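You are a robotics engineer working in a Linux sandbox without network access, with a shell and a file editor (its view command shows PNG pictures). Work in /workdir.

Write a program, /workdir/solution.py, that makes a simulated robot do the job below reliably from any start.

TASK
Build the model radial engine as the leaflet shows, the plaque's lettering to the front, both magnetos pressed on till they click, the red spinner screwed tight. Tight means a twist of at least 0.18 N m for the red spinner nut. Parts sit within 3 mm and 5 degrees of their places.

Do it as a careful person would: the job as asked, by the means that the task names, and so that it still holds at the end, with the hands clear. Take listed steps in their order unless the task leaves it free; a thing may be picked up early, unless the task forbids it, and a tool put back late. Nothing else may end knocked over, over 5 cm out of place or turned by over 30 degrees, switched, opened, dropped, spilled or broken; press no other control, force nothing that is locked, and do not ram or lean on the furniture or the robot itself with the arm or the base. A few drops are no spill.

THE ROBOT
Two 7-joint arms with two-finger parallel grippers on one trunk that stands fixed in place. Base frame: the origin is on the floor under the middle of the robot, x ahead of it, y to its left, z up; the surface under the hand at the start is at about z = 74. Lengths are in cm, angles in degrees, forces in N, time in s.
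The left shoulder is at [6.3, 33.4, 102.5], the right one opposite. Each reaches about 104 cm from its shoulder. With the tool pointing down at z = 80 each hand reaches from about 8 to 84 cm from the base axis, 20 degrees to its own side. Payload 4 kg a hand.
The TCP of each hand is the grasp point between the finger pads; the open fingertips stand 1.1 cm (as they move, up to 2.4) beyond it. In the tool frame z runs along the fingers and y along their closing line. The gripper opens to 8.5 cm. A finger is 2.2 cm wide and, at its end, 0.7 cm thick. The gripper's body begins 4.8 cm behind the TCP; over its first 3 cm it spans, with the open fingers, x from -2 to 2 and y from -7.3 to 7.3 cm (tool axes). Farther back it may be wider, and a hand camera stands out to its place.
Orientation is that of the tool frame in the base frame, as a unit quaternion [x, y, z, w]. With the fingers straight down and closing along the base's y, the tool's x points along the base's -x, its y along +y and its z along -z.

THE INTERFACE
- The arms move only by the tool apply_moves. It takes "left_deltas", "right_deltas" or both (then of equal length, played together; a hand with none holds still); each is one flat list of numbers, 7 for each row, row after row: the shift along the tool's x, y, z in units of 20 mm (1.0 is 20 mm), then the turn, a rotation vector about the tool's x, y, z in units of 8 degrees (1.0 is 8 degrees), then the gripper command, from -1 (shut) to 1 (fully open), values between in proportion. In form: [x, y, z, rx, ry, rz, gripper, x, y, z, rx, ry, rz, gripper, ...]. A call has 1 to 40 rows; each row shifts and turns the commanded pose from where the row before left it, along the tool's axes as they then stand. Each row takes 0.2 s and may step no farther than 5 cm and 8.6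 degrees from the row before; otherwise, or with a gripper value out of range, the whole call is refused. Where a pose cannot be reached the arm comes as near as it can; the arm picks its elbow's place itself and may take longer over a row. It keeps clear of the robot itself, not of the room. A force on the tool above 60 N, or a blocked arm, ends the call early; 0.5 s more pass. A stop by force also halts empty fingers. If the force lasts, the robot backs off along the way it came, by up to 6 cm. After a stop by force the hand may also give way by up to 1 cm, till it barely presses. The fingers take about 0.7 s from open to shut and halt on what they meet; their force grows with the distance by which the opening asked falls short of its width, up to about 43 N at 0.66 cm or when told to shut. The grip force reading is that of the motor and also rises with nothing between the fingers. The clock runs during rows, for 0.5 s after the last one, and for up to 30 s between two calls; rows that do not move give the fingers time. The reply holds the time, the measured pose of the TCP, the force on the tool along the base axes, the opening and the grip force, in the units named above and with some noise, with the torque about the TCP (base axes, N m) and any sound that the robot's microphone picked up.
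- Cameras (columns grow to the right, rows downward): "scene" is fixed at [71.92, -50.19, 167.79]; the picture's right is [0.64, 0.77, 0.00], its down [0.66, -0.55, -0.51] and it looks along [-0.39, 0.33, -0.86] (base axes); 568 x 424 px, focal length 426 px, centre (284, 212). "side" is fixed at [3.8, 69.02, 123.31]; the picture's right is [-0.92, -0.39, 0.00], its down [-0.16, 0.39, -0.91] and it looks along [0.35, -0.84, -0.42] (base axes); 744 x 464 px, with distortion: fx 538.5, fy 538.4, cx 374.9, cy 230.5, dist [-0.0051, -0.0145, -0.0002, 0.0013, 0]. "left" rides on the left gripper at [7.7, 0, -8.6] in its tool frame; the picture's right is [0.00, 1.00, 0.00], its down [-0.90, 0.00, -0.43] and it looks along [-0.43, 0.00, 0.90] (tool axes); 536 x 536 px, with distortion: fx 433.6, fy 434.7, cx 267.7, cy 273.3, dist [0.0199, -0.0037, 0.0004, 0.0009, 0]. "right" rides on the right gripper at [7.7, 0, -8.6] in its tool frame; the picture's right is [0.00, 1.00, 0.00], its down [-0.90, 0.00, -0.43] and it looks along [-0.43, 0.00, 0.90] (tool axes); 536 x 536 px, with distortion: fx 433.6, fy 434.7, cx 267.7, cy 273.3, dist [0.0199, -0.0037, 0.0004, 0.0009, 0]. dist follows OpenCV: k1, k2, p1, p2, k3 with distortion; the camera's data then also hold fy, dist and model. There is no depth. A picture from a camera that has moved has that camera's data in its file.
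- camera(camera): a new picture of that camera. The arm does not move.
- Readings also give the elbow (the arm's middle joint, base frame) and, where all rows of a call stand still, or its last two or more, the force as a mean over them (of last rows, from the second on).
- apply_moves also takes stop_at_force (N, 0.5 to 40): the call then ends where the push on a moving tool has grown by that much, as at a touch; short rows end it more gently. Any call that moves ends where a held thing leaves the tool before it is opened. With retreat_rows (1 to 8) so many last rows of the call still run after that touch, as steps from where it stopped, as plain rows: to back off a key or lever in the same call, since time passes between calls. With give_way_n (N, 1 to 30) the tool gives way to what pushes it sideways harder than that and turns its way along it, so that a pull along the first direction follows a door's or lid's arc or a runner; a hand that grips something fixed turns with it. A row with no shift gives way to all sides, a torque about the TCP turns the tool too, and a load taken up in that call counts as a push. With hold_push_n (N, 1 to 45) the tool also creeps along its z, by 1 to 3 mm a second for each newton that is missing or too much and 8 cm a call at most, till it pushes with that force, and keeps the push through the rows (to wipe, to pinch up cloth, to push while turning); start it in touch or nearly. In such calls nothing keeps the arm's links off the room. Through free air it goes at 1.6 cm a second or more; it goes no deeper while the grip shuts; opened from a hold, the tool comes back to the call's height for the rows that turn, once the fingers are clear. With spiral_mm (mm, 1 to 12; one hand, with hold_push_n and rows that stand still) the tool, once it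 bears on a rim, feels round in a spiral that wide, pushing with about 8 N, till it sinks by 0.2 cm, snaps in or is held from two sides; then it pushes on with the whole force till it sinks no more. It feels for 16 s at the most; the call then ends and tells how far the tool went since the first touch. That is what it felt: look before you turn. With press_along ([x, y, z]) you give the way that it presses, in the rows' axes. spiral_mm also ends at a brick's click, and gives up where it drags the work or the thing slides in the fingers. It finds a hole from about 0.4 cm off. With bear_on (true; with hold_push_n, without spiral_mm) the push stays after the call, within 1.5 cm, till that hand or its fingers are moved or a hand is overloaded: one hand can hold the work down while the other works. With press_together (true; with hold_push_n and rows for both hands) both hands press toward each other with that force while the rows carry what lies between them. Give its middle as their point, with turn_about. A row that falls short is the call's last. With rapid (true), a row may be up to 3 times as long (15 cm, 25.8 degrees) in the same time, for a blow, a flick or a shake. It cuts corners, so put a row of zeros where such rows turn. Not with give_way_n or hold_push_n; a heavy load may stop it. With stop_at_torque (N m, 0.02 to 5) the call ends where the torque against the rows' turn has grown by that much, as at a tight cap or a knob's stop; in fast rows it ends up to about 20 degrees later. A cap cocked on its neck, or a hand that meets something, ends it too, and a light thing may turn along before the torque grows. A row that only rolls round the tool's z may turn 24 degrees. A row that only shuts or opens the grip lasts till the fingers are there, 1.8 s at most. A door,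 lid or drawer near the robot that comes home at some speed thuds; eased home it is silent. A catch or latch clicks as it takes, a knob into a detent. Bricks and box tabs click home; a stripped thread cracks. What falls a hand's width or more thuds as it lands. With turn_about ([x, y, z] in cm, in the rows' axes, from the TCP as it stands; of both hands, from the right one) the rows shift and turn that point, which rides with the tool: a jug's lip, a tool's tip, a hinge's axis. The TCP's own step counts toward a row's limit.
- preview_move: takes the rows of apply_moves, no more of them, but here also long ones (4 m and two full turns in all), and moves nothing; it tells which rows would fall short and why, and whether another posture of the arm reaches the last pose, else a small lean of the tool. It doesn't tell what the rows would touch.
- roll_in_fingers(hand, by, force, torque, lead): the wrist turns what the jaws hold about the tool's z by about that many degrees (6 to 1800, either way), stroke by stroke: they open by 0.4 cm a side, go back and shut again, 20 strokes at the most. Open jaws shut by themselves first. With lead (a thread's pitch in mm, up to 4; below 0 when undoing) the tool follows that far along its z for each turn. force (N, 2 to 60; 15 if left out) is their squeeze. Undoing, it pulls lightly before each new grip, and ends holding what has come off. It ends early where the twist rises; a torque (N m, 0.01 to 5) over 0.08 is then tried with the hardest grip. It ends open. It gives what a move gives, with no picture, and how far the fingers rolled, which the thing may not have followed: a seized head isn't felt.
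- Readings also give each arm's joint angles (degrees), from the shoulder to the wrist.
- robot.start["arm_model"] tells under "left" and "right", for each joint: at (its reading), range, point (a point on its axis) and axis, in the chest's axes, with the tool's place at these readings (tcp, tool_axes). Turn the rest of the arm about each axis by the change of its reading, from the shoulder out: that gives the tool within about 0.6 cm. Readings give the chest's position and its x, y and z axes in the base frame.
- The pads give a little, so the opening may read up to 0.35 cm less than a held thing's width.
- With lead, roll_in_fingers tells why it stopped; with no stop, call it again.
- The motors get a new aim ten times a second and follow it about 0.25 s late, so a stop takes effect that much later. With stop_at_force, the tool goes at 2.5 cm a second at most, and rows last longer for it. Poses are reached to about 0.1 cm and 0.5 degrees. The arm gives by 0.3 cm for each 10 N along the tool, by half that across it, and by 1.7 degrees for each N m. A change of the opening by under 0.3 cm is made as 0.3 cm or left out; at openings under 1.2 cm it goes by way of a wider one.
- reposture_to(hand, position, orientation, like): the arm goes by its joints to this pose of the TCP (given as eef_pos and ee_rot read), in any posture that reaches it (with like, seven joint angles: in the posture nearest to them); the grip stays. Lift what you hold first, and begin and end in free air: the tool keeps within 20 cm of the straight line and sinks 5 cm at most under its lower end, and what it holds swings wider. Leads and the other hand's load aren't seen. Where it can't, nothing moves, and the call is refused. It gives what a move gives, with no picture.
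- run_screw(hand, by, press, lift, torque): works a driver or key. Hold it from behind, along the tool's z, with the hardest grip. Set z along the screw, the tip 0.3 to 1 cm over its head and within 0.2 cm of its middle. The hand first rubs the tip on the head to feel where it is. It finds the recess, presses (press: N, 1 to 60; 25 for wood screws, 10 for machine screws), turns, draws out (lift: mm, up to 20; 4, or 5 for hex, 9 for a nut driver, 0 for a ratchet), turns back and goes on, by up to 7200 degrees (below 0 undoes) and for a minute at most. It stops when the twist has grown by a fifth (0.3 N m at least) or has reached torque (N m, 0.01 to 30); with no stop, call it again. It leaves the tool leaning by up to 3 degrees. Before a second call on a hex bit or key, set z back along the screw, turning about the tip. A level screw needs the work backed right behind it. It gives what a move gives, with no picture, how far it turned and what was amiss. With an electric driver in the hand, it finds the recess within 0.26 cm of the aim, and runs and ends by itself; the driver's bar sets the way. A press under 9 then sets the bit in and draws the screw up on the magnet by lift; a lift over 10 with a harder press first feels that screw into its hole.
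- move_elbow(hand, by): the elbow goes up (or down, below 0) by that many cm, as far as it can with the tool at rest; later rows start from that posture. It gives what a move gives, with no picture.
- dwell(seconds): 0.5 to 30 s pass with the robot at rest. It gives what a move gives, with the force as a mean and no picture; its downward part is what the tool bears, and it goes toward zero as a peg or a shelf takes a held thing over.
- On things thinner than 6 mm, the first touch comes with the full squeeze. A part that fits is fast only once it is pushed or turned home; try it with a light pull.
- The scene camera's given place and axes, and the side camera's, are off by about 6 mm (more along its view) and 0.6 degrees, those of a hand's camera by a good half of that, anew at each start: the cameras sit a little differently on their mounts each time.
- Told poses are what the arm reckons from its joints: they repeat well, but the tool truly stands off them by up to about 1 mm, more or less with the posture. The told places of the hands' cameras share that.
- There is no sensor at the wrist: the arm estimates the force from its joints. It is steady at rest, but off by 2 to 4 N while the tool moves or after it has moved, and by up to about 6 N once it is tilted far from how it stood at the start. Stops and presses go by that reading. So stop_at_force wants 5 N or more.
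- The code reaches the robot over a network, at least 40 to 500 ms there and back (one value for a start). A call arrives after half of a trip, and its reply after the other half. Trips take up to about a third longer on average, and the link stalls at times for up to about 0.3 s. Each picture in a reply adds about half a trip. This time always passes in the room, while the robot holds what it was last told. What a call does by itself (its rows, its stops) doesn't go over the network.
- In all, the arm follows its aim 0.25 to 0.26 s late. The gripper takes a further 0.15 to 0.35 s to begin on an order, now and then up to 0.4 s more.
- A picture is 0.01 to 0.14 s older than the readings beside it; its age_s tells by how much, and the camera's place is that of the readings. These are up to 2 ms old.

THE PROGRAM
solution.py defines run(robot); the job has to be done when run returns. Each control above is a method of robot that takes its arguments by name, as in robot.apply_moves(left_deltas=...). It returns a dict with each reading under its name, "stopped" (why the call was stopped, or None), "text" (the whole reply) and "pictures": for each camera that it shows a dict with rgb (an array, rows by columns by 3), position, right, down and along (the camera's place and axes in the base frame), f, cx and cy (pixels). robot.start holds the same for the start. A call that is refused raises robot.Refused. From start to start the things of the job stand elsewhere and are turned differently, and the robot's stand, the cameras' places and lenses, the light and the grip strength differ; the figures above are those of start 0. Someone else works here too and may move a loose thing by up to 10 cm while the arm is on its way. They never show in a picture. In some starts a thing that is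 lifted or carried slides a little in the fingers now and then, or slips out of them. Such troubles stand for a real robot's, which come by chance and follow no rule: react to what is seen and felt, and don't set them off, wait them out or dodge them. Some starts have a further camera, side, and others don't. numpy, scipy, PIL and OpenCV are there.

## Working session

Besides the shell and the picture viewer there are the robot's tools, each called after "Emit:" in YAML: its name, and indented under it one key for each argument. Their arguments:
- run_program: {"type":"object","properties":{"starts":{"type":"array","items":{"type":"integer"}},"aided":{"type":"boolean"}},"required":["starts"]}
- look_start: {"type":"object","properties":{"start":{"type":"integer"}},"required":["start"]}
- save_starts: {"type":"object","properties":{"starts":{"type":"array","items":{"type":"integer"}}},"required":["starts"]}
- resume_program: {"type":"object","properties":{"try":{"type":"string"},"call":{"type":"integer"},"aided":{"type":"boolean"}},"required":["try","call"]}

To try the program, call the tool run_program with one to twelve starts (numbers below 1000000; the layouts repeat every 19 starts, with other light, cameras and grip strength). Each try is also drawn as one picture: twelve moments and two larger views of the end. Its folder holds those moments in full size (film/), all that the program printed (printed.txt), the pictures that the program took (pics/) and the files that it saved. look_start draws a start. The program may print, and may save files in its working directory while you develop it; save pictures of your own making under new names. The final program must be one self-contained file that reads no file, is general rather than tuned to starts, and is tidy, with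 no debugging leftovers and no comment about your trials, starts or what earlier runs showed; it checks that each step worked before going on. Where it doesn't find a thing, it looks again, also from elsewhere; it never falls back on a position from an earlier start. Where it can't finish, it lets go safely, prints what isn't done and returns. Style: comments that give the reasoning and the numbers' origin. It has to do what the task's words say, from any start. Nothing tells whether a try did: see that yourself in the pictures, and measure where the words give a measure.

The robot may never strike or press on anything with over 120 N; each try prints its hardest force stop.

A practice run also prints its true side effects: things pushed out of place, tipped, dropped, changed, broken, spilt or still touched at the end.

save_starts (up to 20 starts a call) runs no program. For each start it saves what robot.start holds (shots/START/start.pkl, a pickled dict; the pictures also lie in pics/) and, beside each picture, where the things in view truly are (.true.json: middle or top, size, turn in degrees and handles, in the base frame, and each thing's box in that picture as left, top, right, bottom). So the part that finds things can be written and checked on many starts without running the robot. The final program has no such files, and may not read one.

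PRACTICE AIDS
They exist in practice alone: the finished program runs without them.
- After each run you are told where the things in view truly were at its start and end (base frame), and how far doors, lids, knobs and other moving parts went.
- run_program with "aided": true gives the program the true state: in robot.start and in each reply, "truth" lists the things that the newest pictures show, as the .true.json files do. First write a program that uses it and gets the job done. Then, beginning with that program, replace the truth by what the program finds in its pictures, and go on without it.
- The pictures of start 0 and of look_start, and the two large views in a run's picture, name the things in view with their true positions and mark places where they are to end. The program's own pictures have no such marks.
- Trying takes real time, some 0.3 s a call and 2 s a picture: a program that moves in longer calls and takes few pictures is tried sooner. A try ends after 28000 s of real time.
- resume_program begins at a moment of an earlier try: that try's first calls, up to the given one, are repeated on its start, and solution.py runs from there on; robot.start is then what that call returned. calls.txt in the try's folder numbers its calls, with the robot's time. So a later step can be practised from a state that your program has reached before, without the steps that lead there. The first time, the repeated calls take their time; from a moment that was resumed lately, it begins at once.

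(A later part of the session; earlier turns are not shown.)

```bash
cd /workdir; cat src/p30_view.py src/p40_find.py
```

```text
# ---------------------------------------------------------------------------
# Pictures, and fitting shapes to them
# ---------------------------------------------------------------------------

def sample(image, uv):
    uv = uv.astype(np.float32)
    return cv2.remap(image, uv[..., 0], uv[..., 1], cv2.INTER_LINEAR, borderMode=cv2.BORDER_REPLICATE)


def faint_edge(colour):
    """The change per pixel that counts as half an edge: about three times the cameras' grain."""
    return 2.5 + 0.03 * colour.mean(-1)


# The hand cameras in the tool's frame, from the task: they look 25.5 degrees in toward the fingers.
CAMERA_SLANT = 25.5
CAMERA = pose([7.68, 0, -8.6], rot(Y * -CAMERA_SLANT) @ rot(UP * 90))


# Ranges of brightness, red less green and green less blue, taken from pictures of the kit after
# balancing them on the bench top. Outside its ranges a colour fades away over COLOUR_FADE.
COLOURS = {"black": ((0, 0.36), (-1, 1), (-1, 1)), "steel": ((0.4, 3), (-0.03, 0.06), (-0.07, 0.06)),
           "slate": ((0.35, 1.1), (-0.1, -0.03), (-0.15, -0.07)), "walnut": ((0.15, 0.62), (0.09, 0.35), (-0.03, 0.12)),
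           "wood": ((0.55, 1.4), (0.11, 0.22), (0.14, 0.28)), "brass": ((0.3, 3), (0.08, 0.31), (0.32, 0.7)),
           "brown": ((0.45, 1.1), (0.29, 0.42), (0.18, 0.32)), "yellow": ((0.7, 3), (0.08, 0.25), (0.42, 0.8)),
           "maroon": ((0.2, 0.7), (0.28, 0.58), (-0.02, 0.19)), "red": ((0.4, 1.5), (0.56, 1), (-0.05, 0.17))}
COLOUR_FADE = np.float32([0.14, 0.04, 0.04])


class Mount:
    """How a hand camera truly sits: a small pose, in its own axes, after the one that is told."""

    def __init__(self):
        self.error = np.eye(4)
        self.offsets = []  # told place of the camera less the one that follows from the told tool
        self.white = np.ones(3)  # the colour in which it shows the bench top


class View:
    """One picture with its camera."""

    def __init__(self, picture, mount, tool=None, gap=None):
        self.rgb = np.asarray(picture["rgb"], np.uint8)
        self.mount = mount
        axes = np.c_[picture["right"], picture["down"], picture["along"]]
        self.told = pose(picture["position"], Rotation.from_matrix(axes).as_matrix())
        self.focal = np.array([picture["f"], picture.get("fy", picture["f"])], float)
        self.centre = np.array([picture["cx"], picture["cy"]], float)
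        self.dist = np.array(picture.get("dist", np.zeros(5)), float)
        self.size = np.array(self.rgb.shape[1::-1])
        self.tone = cv2.GaussianBlur(self.rgb.astype(np.float32), (0, 0), 0.6)
        self.free = np.ones(self.rgb.shape[:2], np.uint8)  # 0 where the fingers hide the scene
        if tool is not None:
            # The two disagree by a steady millimetre or so. Less that, the camera's is the finer reading.
            mount.offsets.append((self.told - tool @ CAMERA)[:3, 3])
            self.told = shifted(self.told, -np.median(mount.offsets, axis=0))
            self.tool = self.told @ inv(CAMERA)
            for corners in finger_boxes(gap, 0.12):
                self.mask(apply(self.tool, corners))

    def mask(self, corners, border=1):
        """Leave out what lies behind these base-frame points."""
        outline = cv2.convexHull(self.project(corners)[0].round().astype(np.int32))
        cv2.fillConvexPoly(self.free, outline, 0)
        cv2.polylines(self.free, [outline], True, 0, 2 * border)

    def without(self, hulls):
        """The same view with these convex things left out."""
        view = copy.copy(self)
        view.free = self.free.copy()
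        for corners in hulls:
            view.mask(corners, 2)
        return view

    @property
    def camera(self):
        return self.told @ self.mount.error

    def project(self, points):
        """Pixels of base-frame points (OpenCV's lens model, in complex numbers), and the points in the camera's frame."""
        camera = self.camera
        local = (points - camera[:3, 3]) @ camera[:3, :3]
        ray = local[..., :1] + 1j * local[..., 1:2]
        ray /= np.maximum(local[..., 2:], np.abs(ray) / 2 + 0.01)
        k1, k2, p1, p2, k3 = self.dist
        r2 = ray.real ** 2 + ray.imag ** 2
        bent = ray * (1 + r2 * (k1 + r2 * (k2 + r2 * k3)) + ray * complex(p2, -p1)) + 2 * r2 * complex(p2, p1)
        return bent.view(float) * self.focal + self.centre, local

    def shows(self, uv, border=4):
        inside = (uv > border) & (uv < self.size - 1 - border)
        return inside[..., 0] & inside[..., 1] & (self.free.take(self.index(uv), mode="clip") > 0)

    def index(self, uv):
        return np.round(uv).astype(int) @ [1, self.size[0]]

    @functools.lru_cache(30)
    def colour(self, name):
        """For each pixel, how well it has this colour (0..1)."""
        rgb = self.tone / np.float32(self.mount.white)
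        value = rgb.max(-1) + 1
        traits = np.dstack([value / np.percentile(value[self.free > 0], 80), -np.diff(rgb) / value[..., None]])
        low, high = np.float32(COLOURS[name]).T
        return np.clip(1 - (np.maximum(low - traits, traits - high) / COLOUR_FADE).max(-1), 0, 1) * self.free

    @functools.lru_cache(45)
    def edges(self, reach):
        """For 8 directions of the normal and each pixel, the worth (0..255) of the best such edge within reach (px)."""
        du, dv = (cv2.Sobel(self.tone, cv2.CV_32F, *order, scale=1 / 8) for order in ((1, 0), (0, 1)))
        change = [((du * c + dv * s) ** 2).sum(-1) for c, s, _ in np.float32(flat(np.arange(8) * 22.5))]
        disc, faint = cv2.getStructuringElement(cv2.MORPH_ELLIPSE, (2 * reach + 1,) * 2), faint_edge(self.tone) ** 2
        worth = [np.uint8(255 * change[k] / (change[k] + 10 * change[k - 4] + faint)) for k in range(8)]
        return np.stack([cv2.blur(cv2.dilate(w * self.free, disc), (reach | 1,) * 2) for w in worth])

    def trace(self, rows, T):
        """Contour samples of a shape at pose T: base points, pixels, camera points, normals, weights."""
        points = apply(T, rows[:, :3])
        uv, local = self.project(points)
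        run = self.project(points + 0.01 * rows[:, 3:6] @ T[:3, :3].T)[0] - uv
        length = norm(run, axis=1) * local[:, 2] / (0.01 * self.focal[0])  # edges seen end-on count less
        weight = rows[:, 6] * np.clip(length, 0, 1) * self.shows(uv)
        return points, uv, local, unit(run)[:, ::-1] * [1, -1], weight

    def crossings(self, uv, normal, reach):
        """The edges that cross each sample's normal within reach: offsets (px), contrast and worth (0..1)."""
        steps = np.arange(-np.ceil(reach) - 1, np.ceil(reach) + 1.25, 0.5)
        line = uv[:, None] + steps[:, None] * normal[:, None]
        aside = (normal[:, ::-1] * [1, -1])[:, None]
        left, middle, right = (sample(self.tone, line + k * aside) for k in (-1, 0, 1))
        profile = (left + middle + right) / 3
        across = norm(profile[:, 2:] - profile[:, :-2], axis=2)
        along = norm(right - left, axis=2)[:, 2:-2] / 2
        before, here, after = across[:, :-2], across[:, 1:-1], across[:, 2:]
        offset = steps[2:-2] + np.clip(0.25 * (after - before) / np.maximum(2 * here - before - after, 1e-6), -0.5, 0.5)
        worth = here ** 2 / (here ** 2 + 6 * along ** 2 + faint_edge(profile[:, 2:-2]) ** 2)
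        return offset, here, worth * ((here >= before) & (here > after))

    def nearest_edges(self, uv, normal, reach):
        """For each sample the offset and worth of the likeliest edge."""
        offset, contrast, worth = self.crossings(uv, normal, reach)
        best = np.arange(len(uv)), (worth * contrast ** 0.25 * np.exp(-1.5 * (offset / reach) ** 2)).argmax(1)
        return offset[best], worth[best]

    def on_edges(self, uv, normal):
        """How well each sample lies on an edge that stands out from those beside it (0..1)."""
        offset, contrast, worth = self.crossings(uv, normal, 5)
        return (worth * np.sqrt(contrast / (contrast.max(1, keepdims=True) + 1e-6)) * np.exp(-0.8 * offset ** 2)).max(1)


# How far a fit may stray from its first guess: x, y, z in cm, then turns about them in degrees.
FREE = (1, 1, 1, 20, 20, 20)
LEVEL = (1, 1, 0.02, 1e-3, 1e-3, 20)
FIXED = (1e-4,) * 6


Fit = collections.namedtuple("Fit", "T score size")


def fit(shape, T, views, slack=FREE, reaches=(5, 4, 3, 2, 2), held=False, calibrate=False):
    """Pull a shape's contours onto the edges of several pictures (robust Gauss-Newton).

    With held, T is a pose in the tool's frame. With calibrate, the mount of the views' camera is
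    fitted too. Returns the pose and the share of the contours that lies on edges.
    """
    frames = [view.tool if held else np.eye(4) for view in views]
    mount = views[0].mount
    # The mount is off by about 3.5 mm and 0.35 degrees, as the task states.
    sigma = np.array([*slack, *((0.35,) * 6 if calibrate else (1e-5,) * 6)], float)
    strayed = np.r_[np.zeros(6), mount.error[:3, 3], rotvec(mount.error)] * calibrate
    for k, reach in enumerate(reaches):
        if k in (0, len(reaches) // 2):
            contours = [shape.contours(apply(inv(F @ T), view.camera[:3, 3])) for view, F in zip(views, frames)]
        slopes, offsets, weights = [np.zeros((0, 12))], [[]], [[]]
        for view, F, rows in zip(views, frames, contours):
            points, uv, local, normal, weight = view.trace(rows, F @ T)
            if not weight.any():
                continue
            offset, worth = view.nearest_edges(uv, normal, reach)
            depth = np.maximum(local[:, 2:], 1)
            in_camera = np.c_[normal, -(normal * local[:, :2] / depth).sum(1)] * view.focal[0] / depth
            in_frame = in_camera @ view.camera[:3, :3].T @ F[:3, :3]
            lever = apply(inv(F), points) - T[:3, 3]
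            slopes.append(np.c_[in_frame, np.radians(np.cross(lever, in_frame)),
                                -in_camera, -np.radians(np.cross(local, in_camera))])
            offsets.append(offset)
            weights.append(weight * worth)
        J, offset, weight = np.concatenate(slopes), np.concatenate(offsets), np.concatenate(weights)
        step = np.zeros(12)
        for _ in range(4):
            w = weight / (1 + ((offset - J @ step) / (0.35 * reach)) ** 2) ** 2
            step = np.linalg.solve((J.T * w) @ J + np.diag(sigma ** -2), (J.T * w) @ offset - strayed / sigma ** 2)
        strayed += step
        T = turned(shifted(T, step[:3]), step[3:6])
        if calibrate:
            mount.error = mount.error @ pose(step[6:9], rot(step[9:]))
    met, total = 0.0, 10.0  # a few samples that count as missed keep a mere glimpse from scoring well
    for view, F, rows in zip(views, frames, contours):
        _, uv, _, normal, weight = view.trace(rows, F @ T)
        if weight.any():
            # Each picture counts by the direction that it bears out worst, so a board's edge is no match.
            facing = weight[:, None] * ((normal @ flat(np.arange(0, 180, 30.0))[:, :2].T) ** 2 + 0.1)
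            met += weight.sum() * (view.on_edges(uv, normal) @ facing / facing.sum(0)).min()
            total += weight.sum()
    return Fit(T, met / total, total)



# ---------------------------------------------------------------------------
# Finding things whose place is not known
# ---------------------------------------------------------------------------

def rests(rolls, pitches=(0,)):
    return [rot(Y * pitch) @ rot(X * roll) for roll in rolls for pitch in pitches]


WASHER_RESTS = rests((0, 18, 36, 65, 90))  # flat, leaning on a board's edge, on its side
ROUND_RESTS = WASHER_RESTS + rests((107, 155, 180))
# For each thing: the colour that betrays it, the middle and radius of that patch, and the ways it may lie.
# Plainer things come later, when the others can no longer be taken for them.
CLUES = {"stand": ("walnut", (2.4, 0, DECK), 7, rests([0])),
         "board": ("wood", (0, 0, BOARD), 11, rests([0])),
         "propeller": ("brown", (0, 0, 0.7), 1.4, rests((0, -30, 30))),
         "front cover": ("slate", (0, 0, 1.8), 3, rests((0, 180, -10, 10)) + rests([0], (-10, 10))),
         "spinner": ("red", (0, 0, 1.4), 1.3, ROUND_RESTS + rests((122, 138))),
         "cylinder": ("black", (2, 0, 0), 1.3, rests(range(0, 360, 45), (0, -18, 18)) + rests([0], [-90])),
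         "magneto": ("maroon", (0, 0, 1.8), 0.8, ROUND_RESTS),
         "cam gear": ("brass", (0, 0, 0.7), 1.8, ROUND_RESTS),
         "plaque": ("brass", (0, 0, 1.4), 1.8, rests([0], (0, 90, -90))),
         "thrust collar": ("brass", (0, 0, 0.5), 1, WASHER_RESTS),
         "nose case": ("steel", (0, 0, 1.5), 1.3, ROUND_RESTS),
         "hub plate": ("steel", (0, 0, 0.5), 1.3, WASHER_RESTS)}
ROUND = ("spinner", "magneto", "cam gear", "thrust collar", "nose case", "hub plate")
SURE = 0.27  # true matches score 0.35 to 0.8, false ones less than 0.25


def bench_colour(views):
    """The colour of the pale bench top, which fills much of a survey picture, scaled to a mean of 1."""
    pixels = np.concatenate([view.tone[::6, ::6].reshape(-1, 3) for view in views])
    pixels = pixels[(pixels.min(1) > np.percentile(pixels.min(1), 60)) & (pixels.max(1) < 250)]
    colour = np.median(np.r_[pixels / pixels.mean(1, keepdims=True), [np.ones(3)]], axis=0)
    return colour / colour.mean()


def front_edge(views):
    """The x at which the dark floor ends and the bench begins."""
    xs = np.arange(8, 60, 0.25)
    places = grid(xs, np.arange(-45, 45), [BENCH]).reshape(len(xs), -1, 3)
    dark, seen = 1.0, 1.0
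    for view in views:
        uv = view.project(places)[0]
        dark, seen = dark + (sample(view.colour("black"), uv) * view.shows(uv)).sum(1), seen + view.shows(uv).sum(1)
    return xs[np.argmin((dark / seen)[4:] - (dark / seen)[:-4]) + 2]


def colour_match(shape, T, views, held=False):
    """The share of a shape's paint that the pictures show where it should be."""
    shares = []
    for view in views:
        at = view.tool @ T if held else T
        for colour, points in shape.sketch(apply(inv(at), view.camera[:3, 3]))[1]:
            uv = view.project(apply(at, points))[0]
            if view.shows(uv).any():
                shares.append(sample(view.colour(colour), uv[None, view.shows(uv)]).mean())
    return np.mean(shares) if shares else 0.0


def merit(found):
    """Of two fits that score alike, the better is the one that accounts for more edges, or stands upright."""
    return found.score * found.size ** 0.35 * (1 + 0.12 * (found.T[2, 2] > 0.95))


def best_fit(shape, guesses, views, slack=FREE, reaches=(6, 5, 4, 3, 2, 2), held=False, likely=lambda T: 1):
    """The best of the fits from several guesses, scored by its edges and colours together."""
    fits = (fit(shape, T, views, slack, reaches, held) for T in guesses)
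    return max((Fit(T, share * likely(T) * min(1, 0.4 + colour_match(shape, T, views, held)) / shape.crispness, size)
                for T, share, size in fits), key=merit)


def patches(name, views, allowed, ground=lambda places: BENCH + BOARD, step=0.3):
    """Places on the bench, likeliest first, where the thing's colour shows among corners or curves."""
    colour, _, radius, _ = CLUES[name]
    places = np.dstack(np.meshgrid(np.arange(8, 95, step), np.arange(-75, 70, step), [0.0], indexing="ij"))
    places[..., 2] = ground(places) + 0.9
    total, count = 0, 0.3
    for view in views:
        uv = view.project(places)[0]
        weight = view.shows(uv) * unit(view.camera[:3, 3] - places)[..., 2] ** 6 * 10  # steep views see best
        cue = sample(view.colour(colour), uv)
        if radius < 5:
            edges = np.stack([cv2.GaussianBlur(sample(e, uv) / np.float32(255), (0, 0), radius / step * 0.7) for e in view.edges(1)])
            cue = cue * np.sort(edges, axis=0)[2]
        total, count = total + weight * cue, count + weight
    inner, outer = (cv2.GaussianBlur(total / count * allowed(places), (0, 0), k * radius / step) for k in (0.7, 1.6))
    strength = inner - outer * (radius < 5)
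    peaks = (strength == ndimage.maximum_filter(strength, 9)) & (strength > 0.1 * strength.max() + 1e-3)
    return places[peaks][np.argsort(-strength[peaks])]


def guesses(name, shape, place, views, grounds):
    """Slide sketches of the thing over the pictures round a place, in every way that it may lie; best first."""
    _, middle, radius, ways = CLUES[name]
    step = 0.22 + 0.06 * radius
    shifts = grid(*[np.arange(-6, 7) * step] * 2, [0])
    size = norm(shape.hull[:, :2] - middle[:2], axis=1).max()
    slides = [view.index(view.project(place + shifts)[0] - view.project(place)[0])[:, None] for view in views]
    found = []
    for way in ways:
        yaws = [0] if name in ROUND and abs(way[2, 2]) > 0.99 else span(0, 360, np.degrees(1.7 * step / size))[1:]
        for yaw, ground in itertools.product(yaws, grounds):
            T = pose([*place[:2], ground - ((shape.hull - middle) @ way[2]).min()], rot(UP * yaw) @ way) @ pose(-np.array(middle))
            score = 0.03 * len(views) * (way[2, 2] > 0.999)  # most things stand upright
            for view, slide in zip(views, slides):
                rows, paints = shape.sketch(apply(inv(T), view.camera[:3, 3]))
                _, uv, _, normal, weight = view.trace(rows, T)
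                maps = view.edges(round(0.7 * step * view.focal[0] / norm(place - view.camera[:3, 3])))
                direction = np.round(bearing(normal) / 22.5).astype(int) % 8
                score = score + maps.take(slide + view.index(uv) + direction * maps[0].size, mode="clip") @ weight / (weight.sum() + 5) / 255
                for colour, points in paints:
                    pixels = slide + view.index(view.project(apply(T, points))[0])
                    score = score + 0.3 * view.colour(colour).take(pixels, mode="clip").mean(1) / len(paints)
            found.append((score.max(), shifted(T, shifts[score.argmax()])))
    return [T for _, T in sorted(found, key=lambda guess: -guess[0])]


class Thing:
    def __init__(self, name, T, shape=None, doubtful=False):
        self.name, self.T, self.shape, self.doubtful = name, T, shape or SHAPES[name], doubtful
        self.tried = []  # tool poses with which it could not be picked up

    @property
    def middle(self):
        return apply(self.T, self.shape.middle)

    @property
    def hull(self):
        return apply(self.T, self.shape.hull)

    @property
    def tilt(self):
        return angle(self.T[:3, 2], UP)

    def distance(self, points):
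        return self.shape.distance_at(self.T, points)


class Bench:
    """What is known of the bench and of the things on it."""

    def __init__(self, front):
        self.front = front
        self.stand = Thing("stand", None, stand_shape())  # its shape takes in each part that is fitted
        self.boards, self.fixtures, self.loose = [], [], []
        self.seats = {name: list(seats) for name, seats in SEATS.items()}  # those that are still empty
        self.overhead = [drum(1.5, 3, 6.5), drum(4.1, 7, CASE_TOP)]  # what may hide a loose part, in the stand's frame
        self.phantoms = []  # places where a close look did not bear out a far one

    def fill(self, name, seat):
        """Note that a part is on this seat."""
        shape = BLADES if name == "propeller" else SHAPES[name]
        self.seats[name] = [other for other in self.seats[name] if other is not seat]
        self.stand.shape.add(shape, seat, drawn=name != "cylinder")
        if seat[2, 3] > GROOVE_TOP:
            self.overhead.append(apply(seat, shape.hull))

    def unobstructed(self, views, height=BENCH):
        """The views less the parts of the engine that may hide a thing at this height."""
        hulls = self.overhead * bool(height < BENCH + 7)
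        if height < BENCH + SHAFT_TOP:
            hulls.append(drum(0.42, max(height - BENCH, CASE_TOP), SHAFT_TOP))
        return [view.without(apply(self.stand.T, hull) for hull in hulls) for view in views]

    def under_engine(self, thing):
        return norm((thing.middle - self.stand.T[:3, 3])[:2]) < 12

    def but(self, thing):
        """The bench as it would be without the thing."""
        bench = copy.copy(self)
        bench.loose = [other for other in self.loose if other is not thing]
        return bench

    def ground(self, points):
        """The height of the bench, board or stand's deck under each point."""
        level = points * [1, 1, 0] + UP * (BENCH + BOARD / 2)
        heights = [(board.distance(level) < 0) * BOARD for board in self.boards]
        return BENCH + np.max(heights + [(STAND.distance_at(self.stand.T, level) < 0) * DECK], axis=0)

    def height(self, shape, T):
        """How far the shape's lowest point is over the ground."""
        points = apply(T, shape.hull)
        inward = points + 0.25 * unit(apply(T, shape.middle) - points)  # it may touch the side of a board
        return (points[:, 2] - self.ground(inward)).min()

    def room(self, points, but=None):
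        """Each point's distance from the nearest thing."""
        return np.min([thing.distance(points) for thing in [self.stand, *self.fixtures, *self.loose] if thing is not but], axis=0)

    def beyond(self, points):
        """How far each point is behind, to the left of and to the right of the boards."""
        corners = np.concatenate([apply(board.T, board.shape.hull) for board in self.boards])
        return points[..., 0] - corners[:, 0].max(), points[..., 1] - corners[:, 1].max(), corners[:, 1].min() - points[..., 1]

    def seeing(self, place, radius, views):
        """The three nearest views that show the place with this much around it."""
        def distance(view):
            return norm(view.camera[:3, 3] - place)
        return sorted((view for view in views if view.shows(view.project(place)[0], min(radius * view.focal[0] / distance(view), 90))),
                      key=distance)[:3]

    def find_big(self, name, shape, views, most_views):
        """Fits of the stand or a board, best first."""
        fits = []
        for place in patches(name, views, lambda places: places[..., 0] > self.front + 1)[:4]:
            seeing = self.seeing(place, 11, views)[:most_views]
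            # Where much of it is hidden, its middle may be well off that of the patch.
            for near in [place, *(place + 5.5 * flat(np.arange(0, 360, 60)))] if seeing else []:
                fits.append(best_fit(shape, guesses(name, shape, near, seeing, [BENCH])[:8], seeing, LEVEL, (12, 9, 7, 5, 4, 3, 2, 2)))
                if any(found.score > 1.5 * SURE for found in fits):
                    break
        return sorted(fits, key=lambda found: -found.score)

    def find_fixture(self, name, places, yaws, views):
        """Slide the thing's lines over the pictures, at these places and turns. Where it fits, the hands keep off."""
        shape, scores = SHAPES[name], []
        for yaw in yaws:
            points, runs = np.split(shape.edges[::3, :6], 2, axis=1) @ rot(UP * -yaw)
            points, score, count = places[:, None] + points, 0, 20
            for view in views:
                uv, maps = view.project(points)[0], view.edges(4)
                direction = np.round(bearing(view.project(points + 0.1 * runs)[0] - uv) / 22.5 + 4).astype(int) % 8
                worth = maps.take(view.index(uv) + direction * maps[0].size, mode="clip") / 255
                score, count = score + (worth * view.shows(uv)).sum(1), count + view.shows(uv).sum(1)
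            scores.append((score - 0.35 * count) / np.sqrt(count))  # by chance, a sample is worth less than 0.35
        best = zip(*np.unravel_index(np.argsort(scores, axis=None)[-12:], np.shape(scores)))
        found = max((fit(shape, pose(places[k], rot(UP * yaws[i])), views, (1, 1, 0.02, 1e-3, 1e-3, 2), (7, 5, 4, 3, 2))
                     for i, k in best), key=merit)
        if found.score > SURE:
            self.fixtures.append(Thing(name, found.T))

    def find_fixtures(self, views):
        """The tub stands at the back, to the left of the boards, and the leaflet behind them."""
        places = grid(self.front + np.arange(30, 60, 0.7), np.arange(-30, 85, 0.7), [BENCH])
        behind, left, right = self.beyond(places)
        self.find_fixture("tub", places[np.abs(left - 19) < 7], [0], views)
        self.find_fixture("leaflet", places[(np.abs(behind - 7) < 6) & (np.abs(left - right) < 36)], span(-18, 18, 2), views)

    def identify(self, name, place, views, known=None):
        """The best fit of a part round this place; it should rest on the ground, and outside the other things."""
        shape, others = SHAPES[name], [thing for thing in [self.stand, *self.loose] if thing is not known]

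        def likely(T):
            core = apply(T, (shape.hull + shape.middle) / 2)
            resting = 0.6 + 0.4 / (1 + (self.height(shape, T) / 0.45) ** 4) if T[2, 3] < BENCH + 7 else 1
            alone = all(other.distance(core).min() > -0.1 for other in others)
            return resting * alone * (1 if len(views) > 1 else 0.75)  # a single picture is easily matched by chance
        grounds = np.unique(self.ground(place + flat(np.arange(0, 360, 45.0)) * 2.5))
        starts = guesses(name, shape, place, views, grounds)[:8] + ([known.T] if known else [])
        found = best_fit(shape, starts, views, likely=likely)
        if found.score < 0.4 * SURE:
            return found
        # It may have settled on the wrong one of two edges that run side by side.
        ways, top = flat(np.arange(0, 360, 90)), pose(shape.middle + shape.half * UP)
        starts = [shifted(found.T, 0.25 * way) for way in ways]
        starts += [turned(found.T @ top, 11 * way) @ inv(top) for way in ways if known and name in ROUND]
        return best_fit(shape, [found.T, *starts], views, likely=likely)

    def missing(self, name):
        return len(self.seats.get(name, ())) - sum(thing.name == name for thing in self.loose)

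    def find_missing(self, views, stray):
        """Add the parts that are needed and not yet known, up to this far behind the boards."""
        def allowed(places):
            behind, left, right = self.beyond(places)
            return (places[..., 0] > self.front) & (behind < stray) & (np.maximum(left, right) < stray + 6) & (self.room(places) > 0.6)
        views = [view.without(thing.hull for thing in self.loose + self.fixtures if thing.name != "rails") for view in self.unobstructed(views)]
        for name in CLUES:
            missing, fits = self.missing(name), []
            for place in patches(name, views, allowed, self.ground)[:missing + 4] if missing > 0 else []:
                seeing = self.seeing(place, 2.5, views)
                if seeing:
                    fits.append(self.identify(name, place, seeing))
                if CLUES[name][0] != "steel" and sum(found.score > 1.5 * SURE for found in fits) > missing - (missing == 1):
                    break  # steel is too common a colour to stop at the first good match
            self.debug = getattr(self, "debug", {}); self.debug[name] = fits
            for T, score, _ in sorted(fits, key=merit, reverse=True):
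                thing = Thing(name, T, doubtful=score < 1.4 * SURE)
                phantom = thing.doubtful and any(norm(thing.middle - place) < 1.5 for place in self.phantoms)
                if self.missing(name) and score > SURE and not phantom and self.room(thing.middle[None])[0] > 0.5:
                    self.loose.append(thing)
```

```bash
cd /workdir; cat src/p50_hand.py src/p60_plan.py
```

```text
# ---------------------------------------------------------------------------
# Moving an arm
# ---------------------------------------------------------------------------

TRAVEL = BENCH + SHAFT_TOP + 6.5  # at this height of the TCP, what hangs 4.5 cm below it clears the shaft
PARK = np.array([38, 44, TRAVEL + 6])  # of the left hand; the right one's is opposite
TOUCH = 6  # N; the force reading wanders by up to 4 N while the arm moves


class Trouble(Exception):
    """A step did not work."""


class Lost(Trouble):
    """A part has gone missing near a place."""

    def __init__(self, why, place):
        super().__init__(why)
        self.place = place


def attitude(yaw, lean=(0, 0, 0)):
    """Fingers down and the camera facing this bearing, then leaned by a level rotation vector."""
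    return rot(lean) @ rot(UP * yaw) @ np.diag([-1.0, 1, -1])


def yaw_and_lean(T):
    lean = swing(-UP, T[:3, 2])
    return bearing(rot(-lean) @ -T[:3, 0]), lean


def viewpoint(target, distance, yaw, slant=CAMERA_SLANT):
    """The tool pose from which the camera looks at the target, this far from straight down."""
    R = attitude(yaw, flat(yaw - 90) * (slant - CAMERA_SLANT))
    return pose(target - R @ apply(CAMERA, UP * distance), R)


class Hand:
    def __init__(self, robot, side):
        self.robot, self.side = robot, side
        self.sign = 1 if side == "left" else -1
        model = robot.start["arm_model"][side]
        joints = np.array(model["point"])
        self.shoulder = np.array(robot.start["chest position"]) + [*joints[0, :2], joints[1, 2]]
        self.upper, self.fore = norm(joints[3] - joints[1]), norm(joints[5] - joints[3])
        self.neck = norm(model["tcp"] - joints[5])
        self.mount = Mount()
        self.command = 1.0
        self.carried = None  # the part in the fingers, with its pose in the tool's frame
        self.load = 0.0  # its width
        self.heard = ""
        self.read(robot.start)

    def read(self, reply):
        self.reply = reply
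        self.T = pose(reply[self.side + "_eef_pos"], Rotation.from_quat(reply[self.side + "_ee_rot"]).as_matrix())
        self.gap = reply[self.side + "_finger_gap"]
        self.force = np.array(reply[self.side + "_wrist_force"])
        self.joints = reply[self.side + "_joint angles"]
        self.heard += "".join(line for line in reply["text"].splitlines() if "heard" in line)
        return reply

    def arm(self, T):
        """Wrist and elbow for tool poses, with the elbow as high as it goes."""
        wrist = T[..., :3, 3] - self.neck * T[..., :3, 2]
        line, length = unit(wrist - self.shoulder), norm(wrist - self.shoulder, axis=-1, keepdims=True)
        along = np.clip((self.upper ** 2 - self.fore ** 2 + length ** 2) / (2 * length), 0, self.upper)
        return wrist, self.shoulder + along * line + np.sqrt(self.upper ** 2 - along ** 2) * unit(UP - line * line[..., 2:])

    def posture(self, T):
        """The arm's bearing and tilt, the bends of elbow and wrist, the wrist's swivel and the last joint's twist."""
        wrist, elbow = self.arm(T)
        upper, fore = elbow - self.shoulder, wrist - elbow
        hinge = np.cross(T[..., :3, 2], fore)
        twist = np.degrees(np.arctan2((hinge * T[..., :3, 0]).sum(-1), (hinge * T[..., :3, 1]).sum(-1)))
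        return (bearing(upper + fore), angle(upper, UP), angle(upper, fore), angle(fore, T[..., :3, 2]),
                angle(hinge, np.cross(upper + fore, UP)), twist)

    def strain(self, T):
        """A cost that rises near the stops of elbow (2, 145), wrist (117) and last joint (175); inf out of reach."""
        _, _, elbow, bend, swivel, twist = self.posture(T)
        spare = np.min([elbow - 16, 142.5 - elbow, 114 - bend, bend * np.cos(np.radians(swivel)) - 8], axis=0)
        return np.where(spare > 0, 3 / (3 + np.abs(spare)) + 0.1 * (twist / 180) ** 2 + (twist / 175) ** 24, np.inf)

    def eased(self, T):
        """The pose, leaned toward or away from the shoulder as little as it takes to reach it."""
        axis = unit(np.cross(T[:3, 3] - self.shoulder, UP))
        leans = (turned(T, axis * a) for a in sorted(range(-60, 61, 3), key=abs))
        return next((lean for lean in leans if np.isfinite(self.strain(lean))), T)

    def rows(self, poses, step, unwind):
        """Rows through the poses. They start from the measured pose, which takes out what the last move left."""
        rows, here, twist = [], self.T, self.sign * self.joints[6]
        for goal in poses:
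            start, (yaw0, lean0), (yaw1, lean1) = here, yaw_and_lean(here), yaw_and_lean(goal)
            spin = wrap(yaw1 - yaw0)
            twist += wrap(self.posture(goal)[0] - self.posture(start)[0]) - spin
            twist += wrap(self.posture(goal)[-1] - twist)
            if goal is unwind:  # go round the other way where the short way meets the last joint's stop
                spin, twist = spin + twist - wrap(twist), wrap(twist)
            n = int(max(apart(start, goal) / step, (abs(spin) + norm(lean1 - lean0)) / 8.4)) + 1
            for f in np.arange(1, n + 1) / n:
                there = pose(start[:3, 3] + f * (goal[:3, 3] - start[:3, 3]),
                             attitude(yaw0 + f * spin, lean0 + f * (lean1 - lean0)))
                delta = inv(here) @ there
                rows.append([*delta[:3, 3] / 2, *rotvec(delta) / 8, self.command])
                here = there
        return rows

    def still(self, count):
        return [[0] * 6 + [self.command]] * count

    def play(self, rows, **options):
        """Returns why the move was stopped, or None."""
        for i in range(0, len(rows), 40):
            deltas = {self.side + "_deltas": [float(x) for row in rows[i:i + 40] for x in row]}
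            if self.read(self.robot.apply_moves(**deltas, **options))["stopped"]:
                break
        if self.carried and (self.gap < max(self.load - 0.8, self.load / 3) or "left the tool" in self.reply["text"]):
            self.carried = None
            raise Lost("it slipped out of the fingers", self.T[:3, 3])
        return self.reply["stopped"]

    def feel(self, *poses, step=0.5, force=TOUCH):
        """Move until something is touched; tells whether it was."""
        return bool(self.play(self.rows(poses, step, None) + self.still(1), stop_at_force=force))

    def go(self, *poses, step=4.8, unwind=None):
        """Move through free air."""
        stopped = self.play(self.rows(poses, step, unwind) + self.still(1))
        if stopped:
            raise Trouble(stopped)

    def raised(self, T):
        low = apply(T, self.carried.hull)[:, 2].min() + 4.5 if self.carried else np.inf
        return self.eased(shifted(T, UP * max(0, TRAVEL - min(T[2, 3], low))))

    def travel(self, *way, gap=None):
        """Up, across above everything on the bench, and warily down along the way, with the fingers set to the gap."""
        over = self.raised(way[0])
        self.go(self.raised(self.T), over, unwind=over)
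        if gap:
            self.command = min(gap / 4.25 - 1, 1.0)
        if abs(self.joints[2]) > 30 or self.arm(over)[1][2] - self.reply[self.side + "_elbow"][2] > 1.5 or apart(self.T, over) > 1:
            # Left to itself the elbow drifts outward, where there is a wall, and the shoulder toward its stops.
            heading, tilt, elbow, bend, _, twist = (float(a) for a in self.posture(over))
            with contextlib.suppress(self.robot.Refused):
                self.read(self.robot.reposture_to(
                    hand=self.side, position=over[:3, 3].tolist(), orientation=Rotation.from_matrix(over[:3, :3]).as_quat().tolist(),
                    like=[-self.sign * heading, tilt, 0, elbow, 0, bend, self.sign * twist]))
        if (gap or apart(over, way[-1]) > 0.1) and self.feel(*way, force=10):
            raise Trouble("the hand touched something on its way down")

    def park(self):
        place = pose(PARK * [1, self.sign, 1], attitude(60 * self.sign))
        if apart(self.T, place) > 3:
            self.travel(place)

    def open_to(self, gap):
        self.command, self.carried = float(np.clip(gap / 4.25 - 1, -1, 1)), None
        self.play(self.still(3))

    def close_slowly(self, gap):
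        self.command = gap / 4.25 - 1
        self.play([[0] * 6 + [min(width / 4.25 - 1, 1)] for width in span(self.gap, gap, 0.4)] + self.still(3))

    def picture(self):
        return View(self.robot.camera(camera=self.side)["pictures"][self.side], self.mount, self.T, self.gap)


# ---------------------------------------------------------------------------
# Choosing a grip that suits both where a part lies and where it is to go
# ---------------------------------------------------------------------------

# Where the pads may pinch each part: middle, closing axis, width, and a cost for the less good ones.
PINCHES = {
    "plaque": [((0, 0, 1.7), Y, 5.6, 0), ((0, 0, 2.0), X, 0.3, 1.2)],
    "cylinder": [((1.97, 0, 0), Y, 2.28, 0), ((2.1, 0, 0), Y, 2.28, 0), ((4.1, 0, 0), Y, 2.54, 1.2),  # fins, fins, head
                 ((3, 0, 0.3), X, 6.0, 0.5), ((2.3, 0, 0.15), UP, 2.58, 1.5)],
    "cam gear": [((0, 0, 0.42), X, 3.8, 0)],
    "front cover": [((0, 0, 1.15), flat(a), 7.2, 0) for a in range(0, 180, 15)],
    "magneto": [((0, 0, 1.2), X, 1.8, 0)],
    "nose case": [((0, 0, 0.5), X, 3.04, 0)],
    "thrust collar": [((0, 0, 0.55), X, 2.0, 0), ((0.4, 0, 0.5), UP, 1.0, 1.5)],
    "propeller": [((0, 0, 0.8), flat(a), 2.84, abs(a) / 40) for a in (0, -20, 20)],
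    "hub plate": [((0, 0, 0.44), X, 2.8, 0), ((0.6, 0, 0.4), UP, 0.8, 1.5)],
    "spinner": [((0, 0, 0.5), X, 2.8, 0)]}
# With the hand pitched by 27 degrees its camera looks straight down on the part and on its seat.
PITCHED = ("cylinder", "cam gear", "front cover")

Plan = collections.namedtuple("Plan", "cost hand thing spin held width aside goal seat")


def opening(width):
    return max(width + 0.8, 1.3)  # under 1.2 cm the fingers would go by way of a wider opening


def spins(name):
    """The turns about its own axis that leave a part as it was."""
    count = 24 if name in ROUND else 2 if name in ("front cover", "propeller") else 1
    return np.array([turn(UP * 360 * k / count) for k in range(count)])


@functools.lru_cache(None)
def grips(name):
    """All ways to hold a part: its poses in the tool's frame, their widths and their costs."""
    found = []
    for (middle, axis, width, cost), flip in itertools.product(PINCHES[name], (1, -1)[:1 + (len(spins(name)) == 1)]):
        down = Y if axis is UP else -UP
        pinch = pose(middle, np.c_[np.cross(flip * axis, down), flip * axis, down])
        pads = grid(span(-1.22, 1.22, 0.5), [-width / 2, width / 2], fingertip(width) - span(0, 3.8, 0.2))
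        for pitch in range(-180, 180, 6):
            pitched = pinch @ turn(Y * pitch)
            unhandy = min(((pitch - 27 * (name in PITCHED)) / 45) ** 2, 0.6)
            if name == "cylinder" and axis is Y:  # the camera should see the flange, and not from behind the shaft
                unhandy += 1.3 if pinch[0, 0] > 0.5 else 0.9 * (pitch < 10)
            # A pitched pad may hold the part near its low corner; depth is how far the tips reach past the middle.
            corners = [(-1.06, 0.04), (1.06, 0.04)] * (name == "plaque" and axis is Y)  # all that it offers when it lies flat
            for aside, depth in [*itertools.product((0, -0.7, 0.7), (0, 0.12, 0.24, 0.37, 0.5, 0.65, 0.8)), *corners]:
                held = inv(pitched @ pose([aside, 0, depth - fingertip(width)]))
                if SHAPES[name].distance_at(held, pads).min() > -0.02:  # on the edge of a wider place a pad has one point of contact
                    found.append((held, width, cost + unhandy + 0.6 * abs(aside) + 0.8 / (depth + 0.45)))
    return tuple(np.array(column) for column in zip(*found))


def quick_cost(hand, tools, widths, floor=BENCH):
    """The part of a pose's cost that needs no look at the things around it. One row of tools for each width."""
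    tips = tools[..., :3, 3] + tools[..., :3, 2] * fingertip(widths)[:, None, None]
    sag = 1.1 * np.abs(tools[..., 2, 0]) + (widths[:, None] / 2 + 0.7) * np.abs(tools[..., 2, 1])
    lean = angle(tools[..., :3, 2], -UP)
    possible = (lean < 67) & (np.abs(tools[..., 2, 1]) < 0.62) & (tips[..., 2] - sag > floor)
    for point in (tips, hand.arm(tools)[0]):
        possible &= norm(point[..., :2] - PARK[:2] * [1, -hand.sign], axis=-1) > 23  # room for the other, parked hand
    cost = np.full(lean.shape, np.inf)
    across = np.maximum(-hand.sign * tips[..., 1] - 3, 0)  # each hand keeps to its own side where it can
    cost[possible] = hand.strain(tools[possible]) + ((lean / 55) ** 4 + 3 * tools[..., 2, 1] ** 2 + 0.08 * across)[possible]
    return cost


def crowding(bench, tool, width, thing, held, asides):
    """The cost of how near the hand comes to other things at a pose and on its way up, and that way's step aside."""
    hand = apply(tool, np.r_[finger_points(width, opening(width)), BODY])
    margin = np.r_[np.zeros(len(hand) - len(BODY)), np.full(len(BODY), 0.35)]

    def room(points):
        ground = np.min([points[:, 2] - BENCH, *(board.distance(points) for board in bench.boards)], axis=0)
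        return np.minimum(bench.room(points, thing), ground + 0.1)  # the fingertips may graze the ground
    if (room(hand) - margin).min() < 0.1 or thing.shape.distance_at(held, BODY).min() < 0.3:
        return np.inf, None
    least = min((room(hand + UP * height) - margin).min() for height in (0.6, 1.8, 3))
    risk = max(bench.beyond(hand)[2].max() - 12, 0)  # a wall stands some way to the right of the boards
    load = np.r_[hand, apply(tool @ held, thing.shape.hull)]
    away = unit((tool - bench.stand.T)[:3, 3] * [1, 1, 0])
    for aside in asides if least > 0.1 else ():
        way = [UP * 3 + away * aside * f for f in (0.5, 1)] + [UP * height + away * aside for height in (7, 11, 15, 19)]
        if all(bench.stand.distance((load if len(asides) > 1 else hand) + shift).min() > 0.3 for shift in way):
            return 1.5 * max(0, 1 - least / 0.7) ** 2 + 0.3 * risk + 0.1 * aside, away * aside
    return np.inf, None


def way_in(bench, thing, tool, width):
    """A low way toward the middle of the boards: a part is not raised high beside the bench's edge."""
    load = np.r_[apply(tool, np.r_[finger_points(width, opening(width)), BODY]), thing.hull, apply(thing.T, thing.shape.edges[:, :3])]
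    middles = np.array([board.middle for board in bench.boards])
    inward = (np.clip(thing.middle, middles.min(0), middles.max(0)) - thing.middle) * [1, 1, 0]
    heights = (1.4, 3, 5)[int(thing.middle[0] > bench.front + 6):]  # over a board's edge, a flat part, any part
    limit = max(np.max(bench.beyond(load)), 0)
    for share, height, veer in itertools.product((1, 0.7, 0.4) * bool(norm(inward) > 4), heights, (0, 25, -25, 50, -50)):
        shift = rot(UP * veer) @ inward * share
        way = [UP * height + shift * f for f in span(0, 1, 1 / norm(shift))[1:]] + [UP * z + shift for z in span(height, 20, 2)]
        if shift[0] * inward[0] >= 0 and np.max(bench.beyond(load + shift)) <= limit and all(
                bench.room(load + step, thing).min() > 0.6 for step in way):
            return [UP * height, UP * height + shift]
    return None


def plan_move(bench, hand, thing, goals, straight=False):
    """The cheapest way for a hand to take a thing to one of the goals (pose, cost, seat), or None.

    Costs start as lower bounds; the dearer check for room is made only on the choice that is cheapest so far.
    """
    helds, widths, costs = grips(thing.name)
    turns = spins(thing.name)
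    places = thing.T @ turns, np.array([goal[0] for goal in goals])
    tools = places[0] @ inv(helds)[:, None]
    taking = quick_cost(hand, tools, widths, thing.hull[:, 2].min()) + costs[:, None]
    # A try counts against all grips that point and close within 25 degrees of it, and two rule them out.
    failures = sum(np.abs((tools * tool)[..., :3, 1:3].sum(-2)).min(-1) > 0.9 for tool in thing.tried)
    taking += np.where(failures > 1, np.inf, 0.8 * failures)
    usable = np.isfinite(taking).any(1)
    if straight:  # the part's axis on the tool's, so that the wrist can turn it
        usable &= (helds[:, 2, 2] < -0.999) & (np.abs(helds[:, 0, 3]) < 0.01)
    helds, widths = helds[usable], widths[usable]
    if not (usable.any() and goals):
        return None
    tables = taking[usable], quick_cost(hand, places[1] @ inv(helds)[:, None], widths) + [goal[1] for goal in goals]
    totals, checked = tables[0].min(1) + tables[1].min(1), {}
    while np.isfinite(totals.min()) and len(checked) < 6000:
        g = totals.argmin()
        choice = [(end, g, tables[end][g].argmin()) for end in (0, 1)]
        for end, _, k in (key for key in choice if key not in checked):
            cost, checked[end, g, k] = crowding(bench, places[end][k] @ inv(helds[g]), widths[g], thing, helds[g], (0,) if end else (0, 4, 8))
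            tables[end][g, k] += cost
            totals[g] = tables[0][g].min() + tables[1][g].min()
            break
        else:
            goal, _, seat = goals[choice[1][2]]
            return Plan(totals[g], hand, thing, turns[choice[0][2]], helds[g], widths[g], checked[choice[0]], goal, seat)
    return None


def cheapest(plans):
    return min(filter(None, plans), key=lambda plan: plan.cost, default=None)


def seat_goals(bench, name):
    return [(bench.stand.T @ seat @ spin, 0, seat) for seat in bench.seats[name] for spin in spins(name)]


def plan_fitting(bench, hands, thing):
    """Straight from where it lies to its seat."""
    return cheapest(plan_move(bench, hand, thing, seat_goals(bench, thing.name), thing.name == "spinner") for hand in hands)


def free_spots(bench, hands, thing):
    """A few level places on or between the boards with room around them, and their costs."""
    places = grid(np.arange(bench.front + 8, 80, 1.5), np.arange(-50, 50, 1.5), [0])
    places = places[np.max(bench.beyond(places), axis=0) < -4]
    places[:, 2] = bench.ground(places)
    radius = min(thing.shape.radius, 4)
    rim = places[:, None] + flat(np.arange(0, 360, 30.0)) * (radius + 0.7)
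    room = np.min([bench.room(rim + UP * height, thing).min(1) for height in (0.6, 8.5)], axis=0)
    far = np.max([norm((places - hand.shoulder)[:, :2], axis=1) for hand in hands], axis=0)
    near = np.min([norm((places - hand.shoulder)[:, :2], axis=1) for hand in hands], axis=0)
    cost = 0.4 * np.maximum(4 - room, 0) + 0.08 * np.maximum(far - 58, 0) + 0.08 * np.maximum(36 - near, 0)
    cost[(np.ptp(bench.ground(rim), axis=1) > 0) | (room < 0.5) | (bench.room(places + UP * 0.6, thing) < radius * 0.7)] = np.inf
    spots = []
    while len(spots) < 4 and np.isfinite(cost.min()):
        spots.append((places[cost.argmin()], cost.min()))
        cost[norm(places - spots[-1][0], axis=1) < 9] = np.inf
    return spots


def spot_goals(bench, thing, spots, ways):
    goals = []
    for (spot, cost), way, yaw in itertools.product(spots, ways, range(0, 360, 30)):
        T = pose(spot, rot(UP * yaw) @ way) @ pose(-thing.shape.middle)
        T = shifted(T, -UP * bench.height(thing.shape, T))
        if bench.room(apply(T, thing.shape.hull), thing).min() > 1:
            goals.append((T, cost, None))
    return goals


def plan_setting_down(bench, hands, thing, out_of_the_way=None):
    """To a free spot, and as nearly upright as one grip allows, so that a second grip can do better."""
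    spots = [spot for spot in free_spots(bench, hands, thing)
             if out_of_the_way is None or norm(spot[0] - out_of_the_way.middle) > 10]
    # Let go at up to 28 degrees, a part drops onto its foot. One that lies on its back goes by way of its side.
    stages = [(0,), (-14, 14), (-28, 28)][:1 + 2 * bool(thing.tilt > 45)] + [(-90, 90)] * bool(thing.tilt > 45)
    for ways in [rests(rolls) for rolls in stages] + [[thing.T[:3, :3]]]:
        goals = spot_goals(bench, thing, spots, ways)
        for _ in range(4):
            plan = cheapest(plan_move(bench, hand, thing, goals) for hand in hands)
            if not plan:
                break
            after = Thing(thing.name, plan.goal)
            if out_of_the_way or after.tilt > 5 or plan_fitting(bench.but(thing), hands, after):
                return plan
            goals = [goal for goal in goals if norm(goal[0] - plan.goal) > 4]
    return None


def redirect(bench, plan, goals):
    """The plan with the cheapest of these goals that suits the grip it has, or None."""
    tools = np.array([goal[0] for goal in goals]).reshape(-1, 4, 4) @ inv(plan.held)
    costs = quick_cost(plan.hand, tools[None], np.array([plan.width]))[0] + [goal[1] for goal in goals]
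    for k in np.argsort(costs)[:np.isfinite(costs).sum()]:
        if np.isfinite(crowding(bench, tools[k], plan.width, plan.thing, plan.held, (0,))[0]):
            return plan._replace(goal=goals[k][0], seat=goals[k][2])
    return None
```

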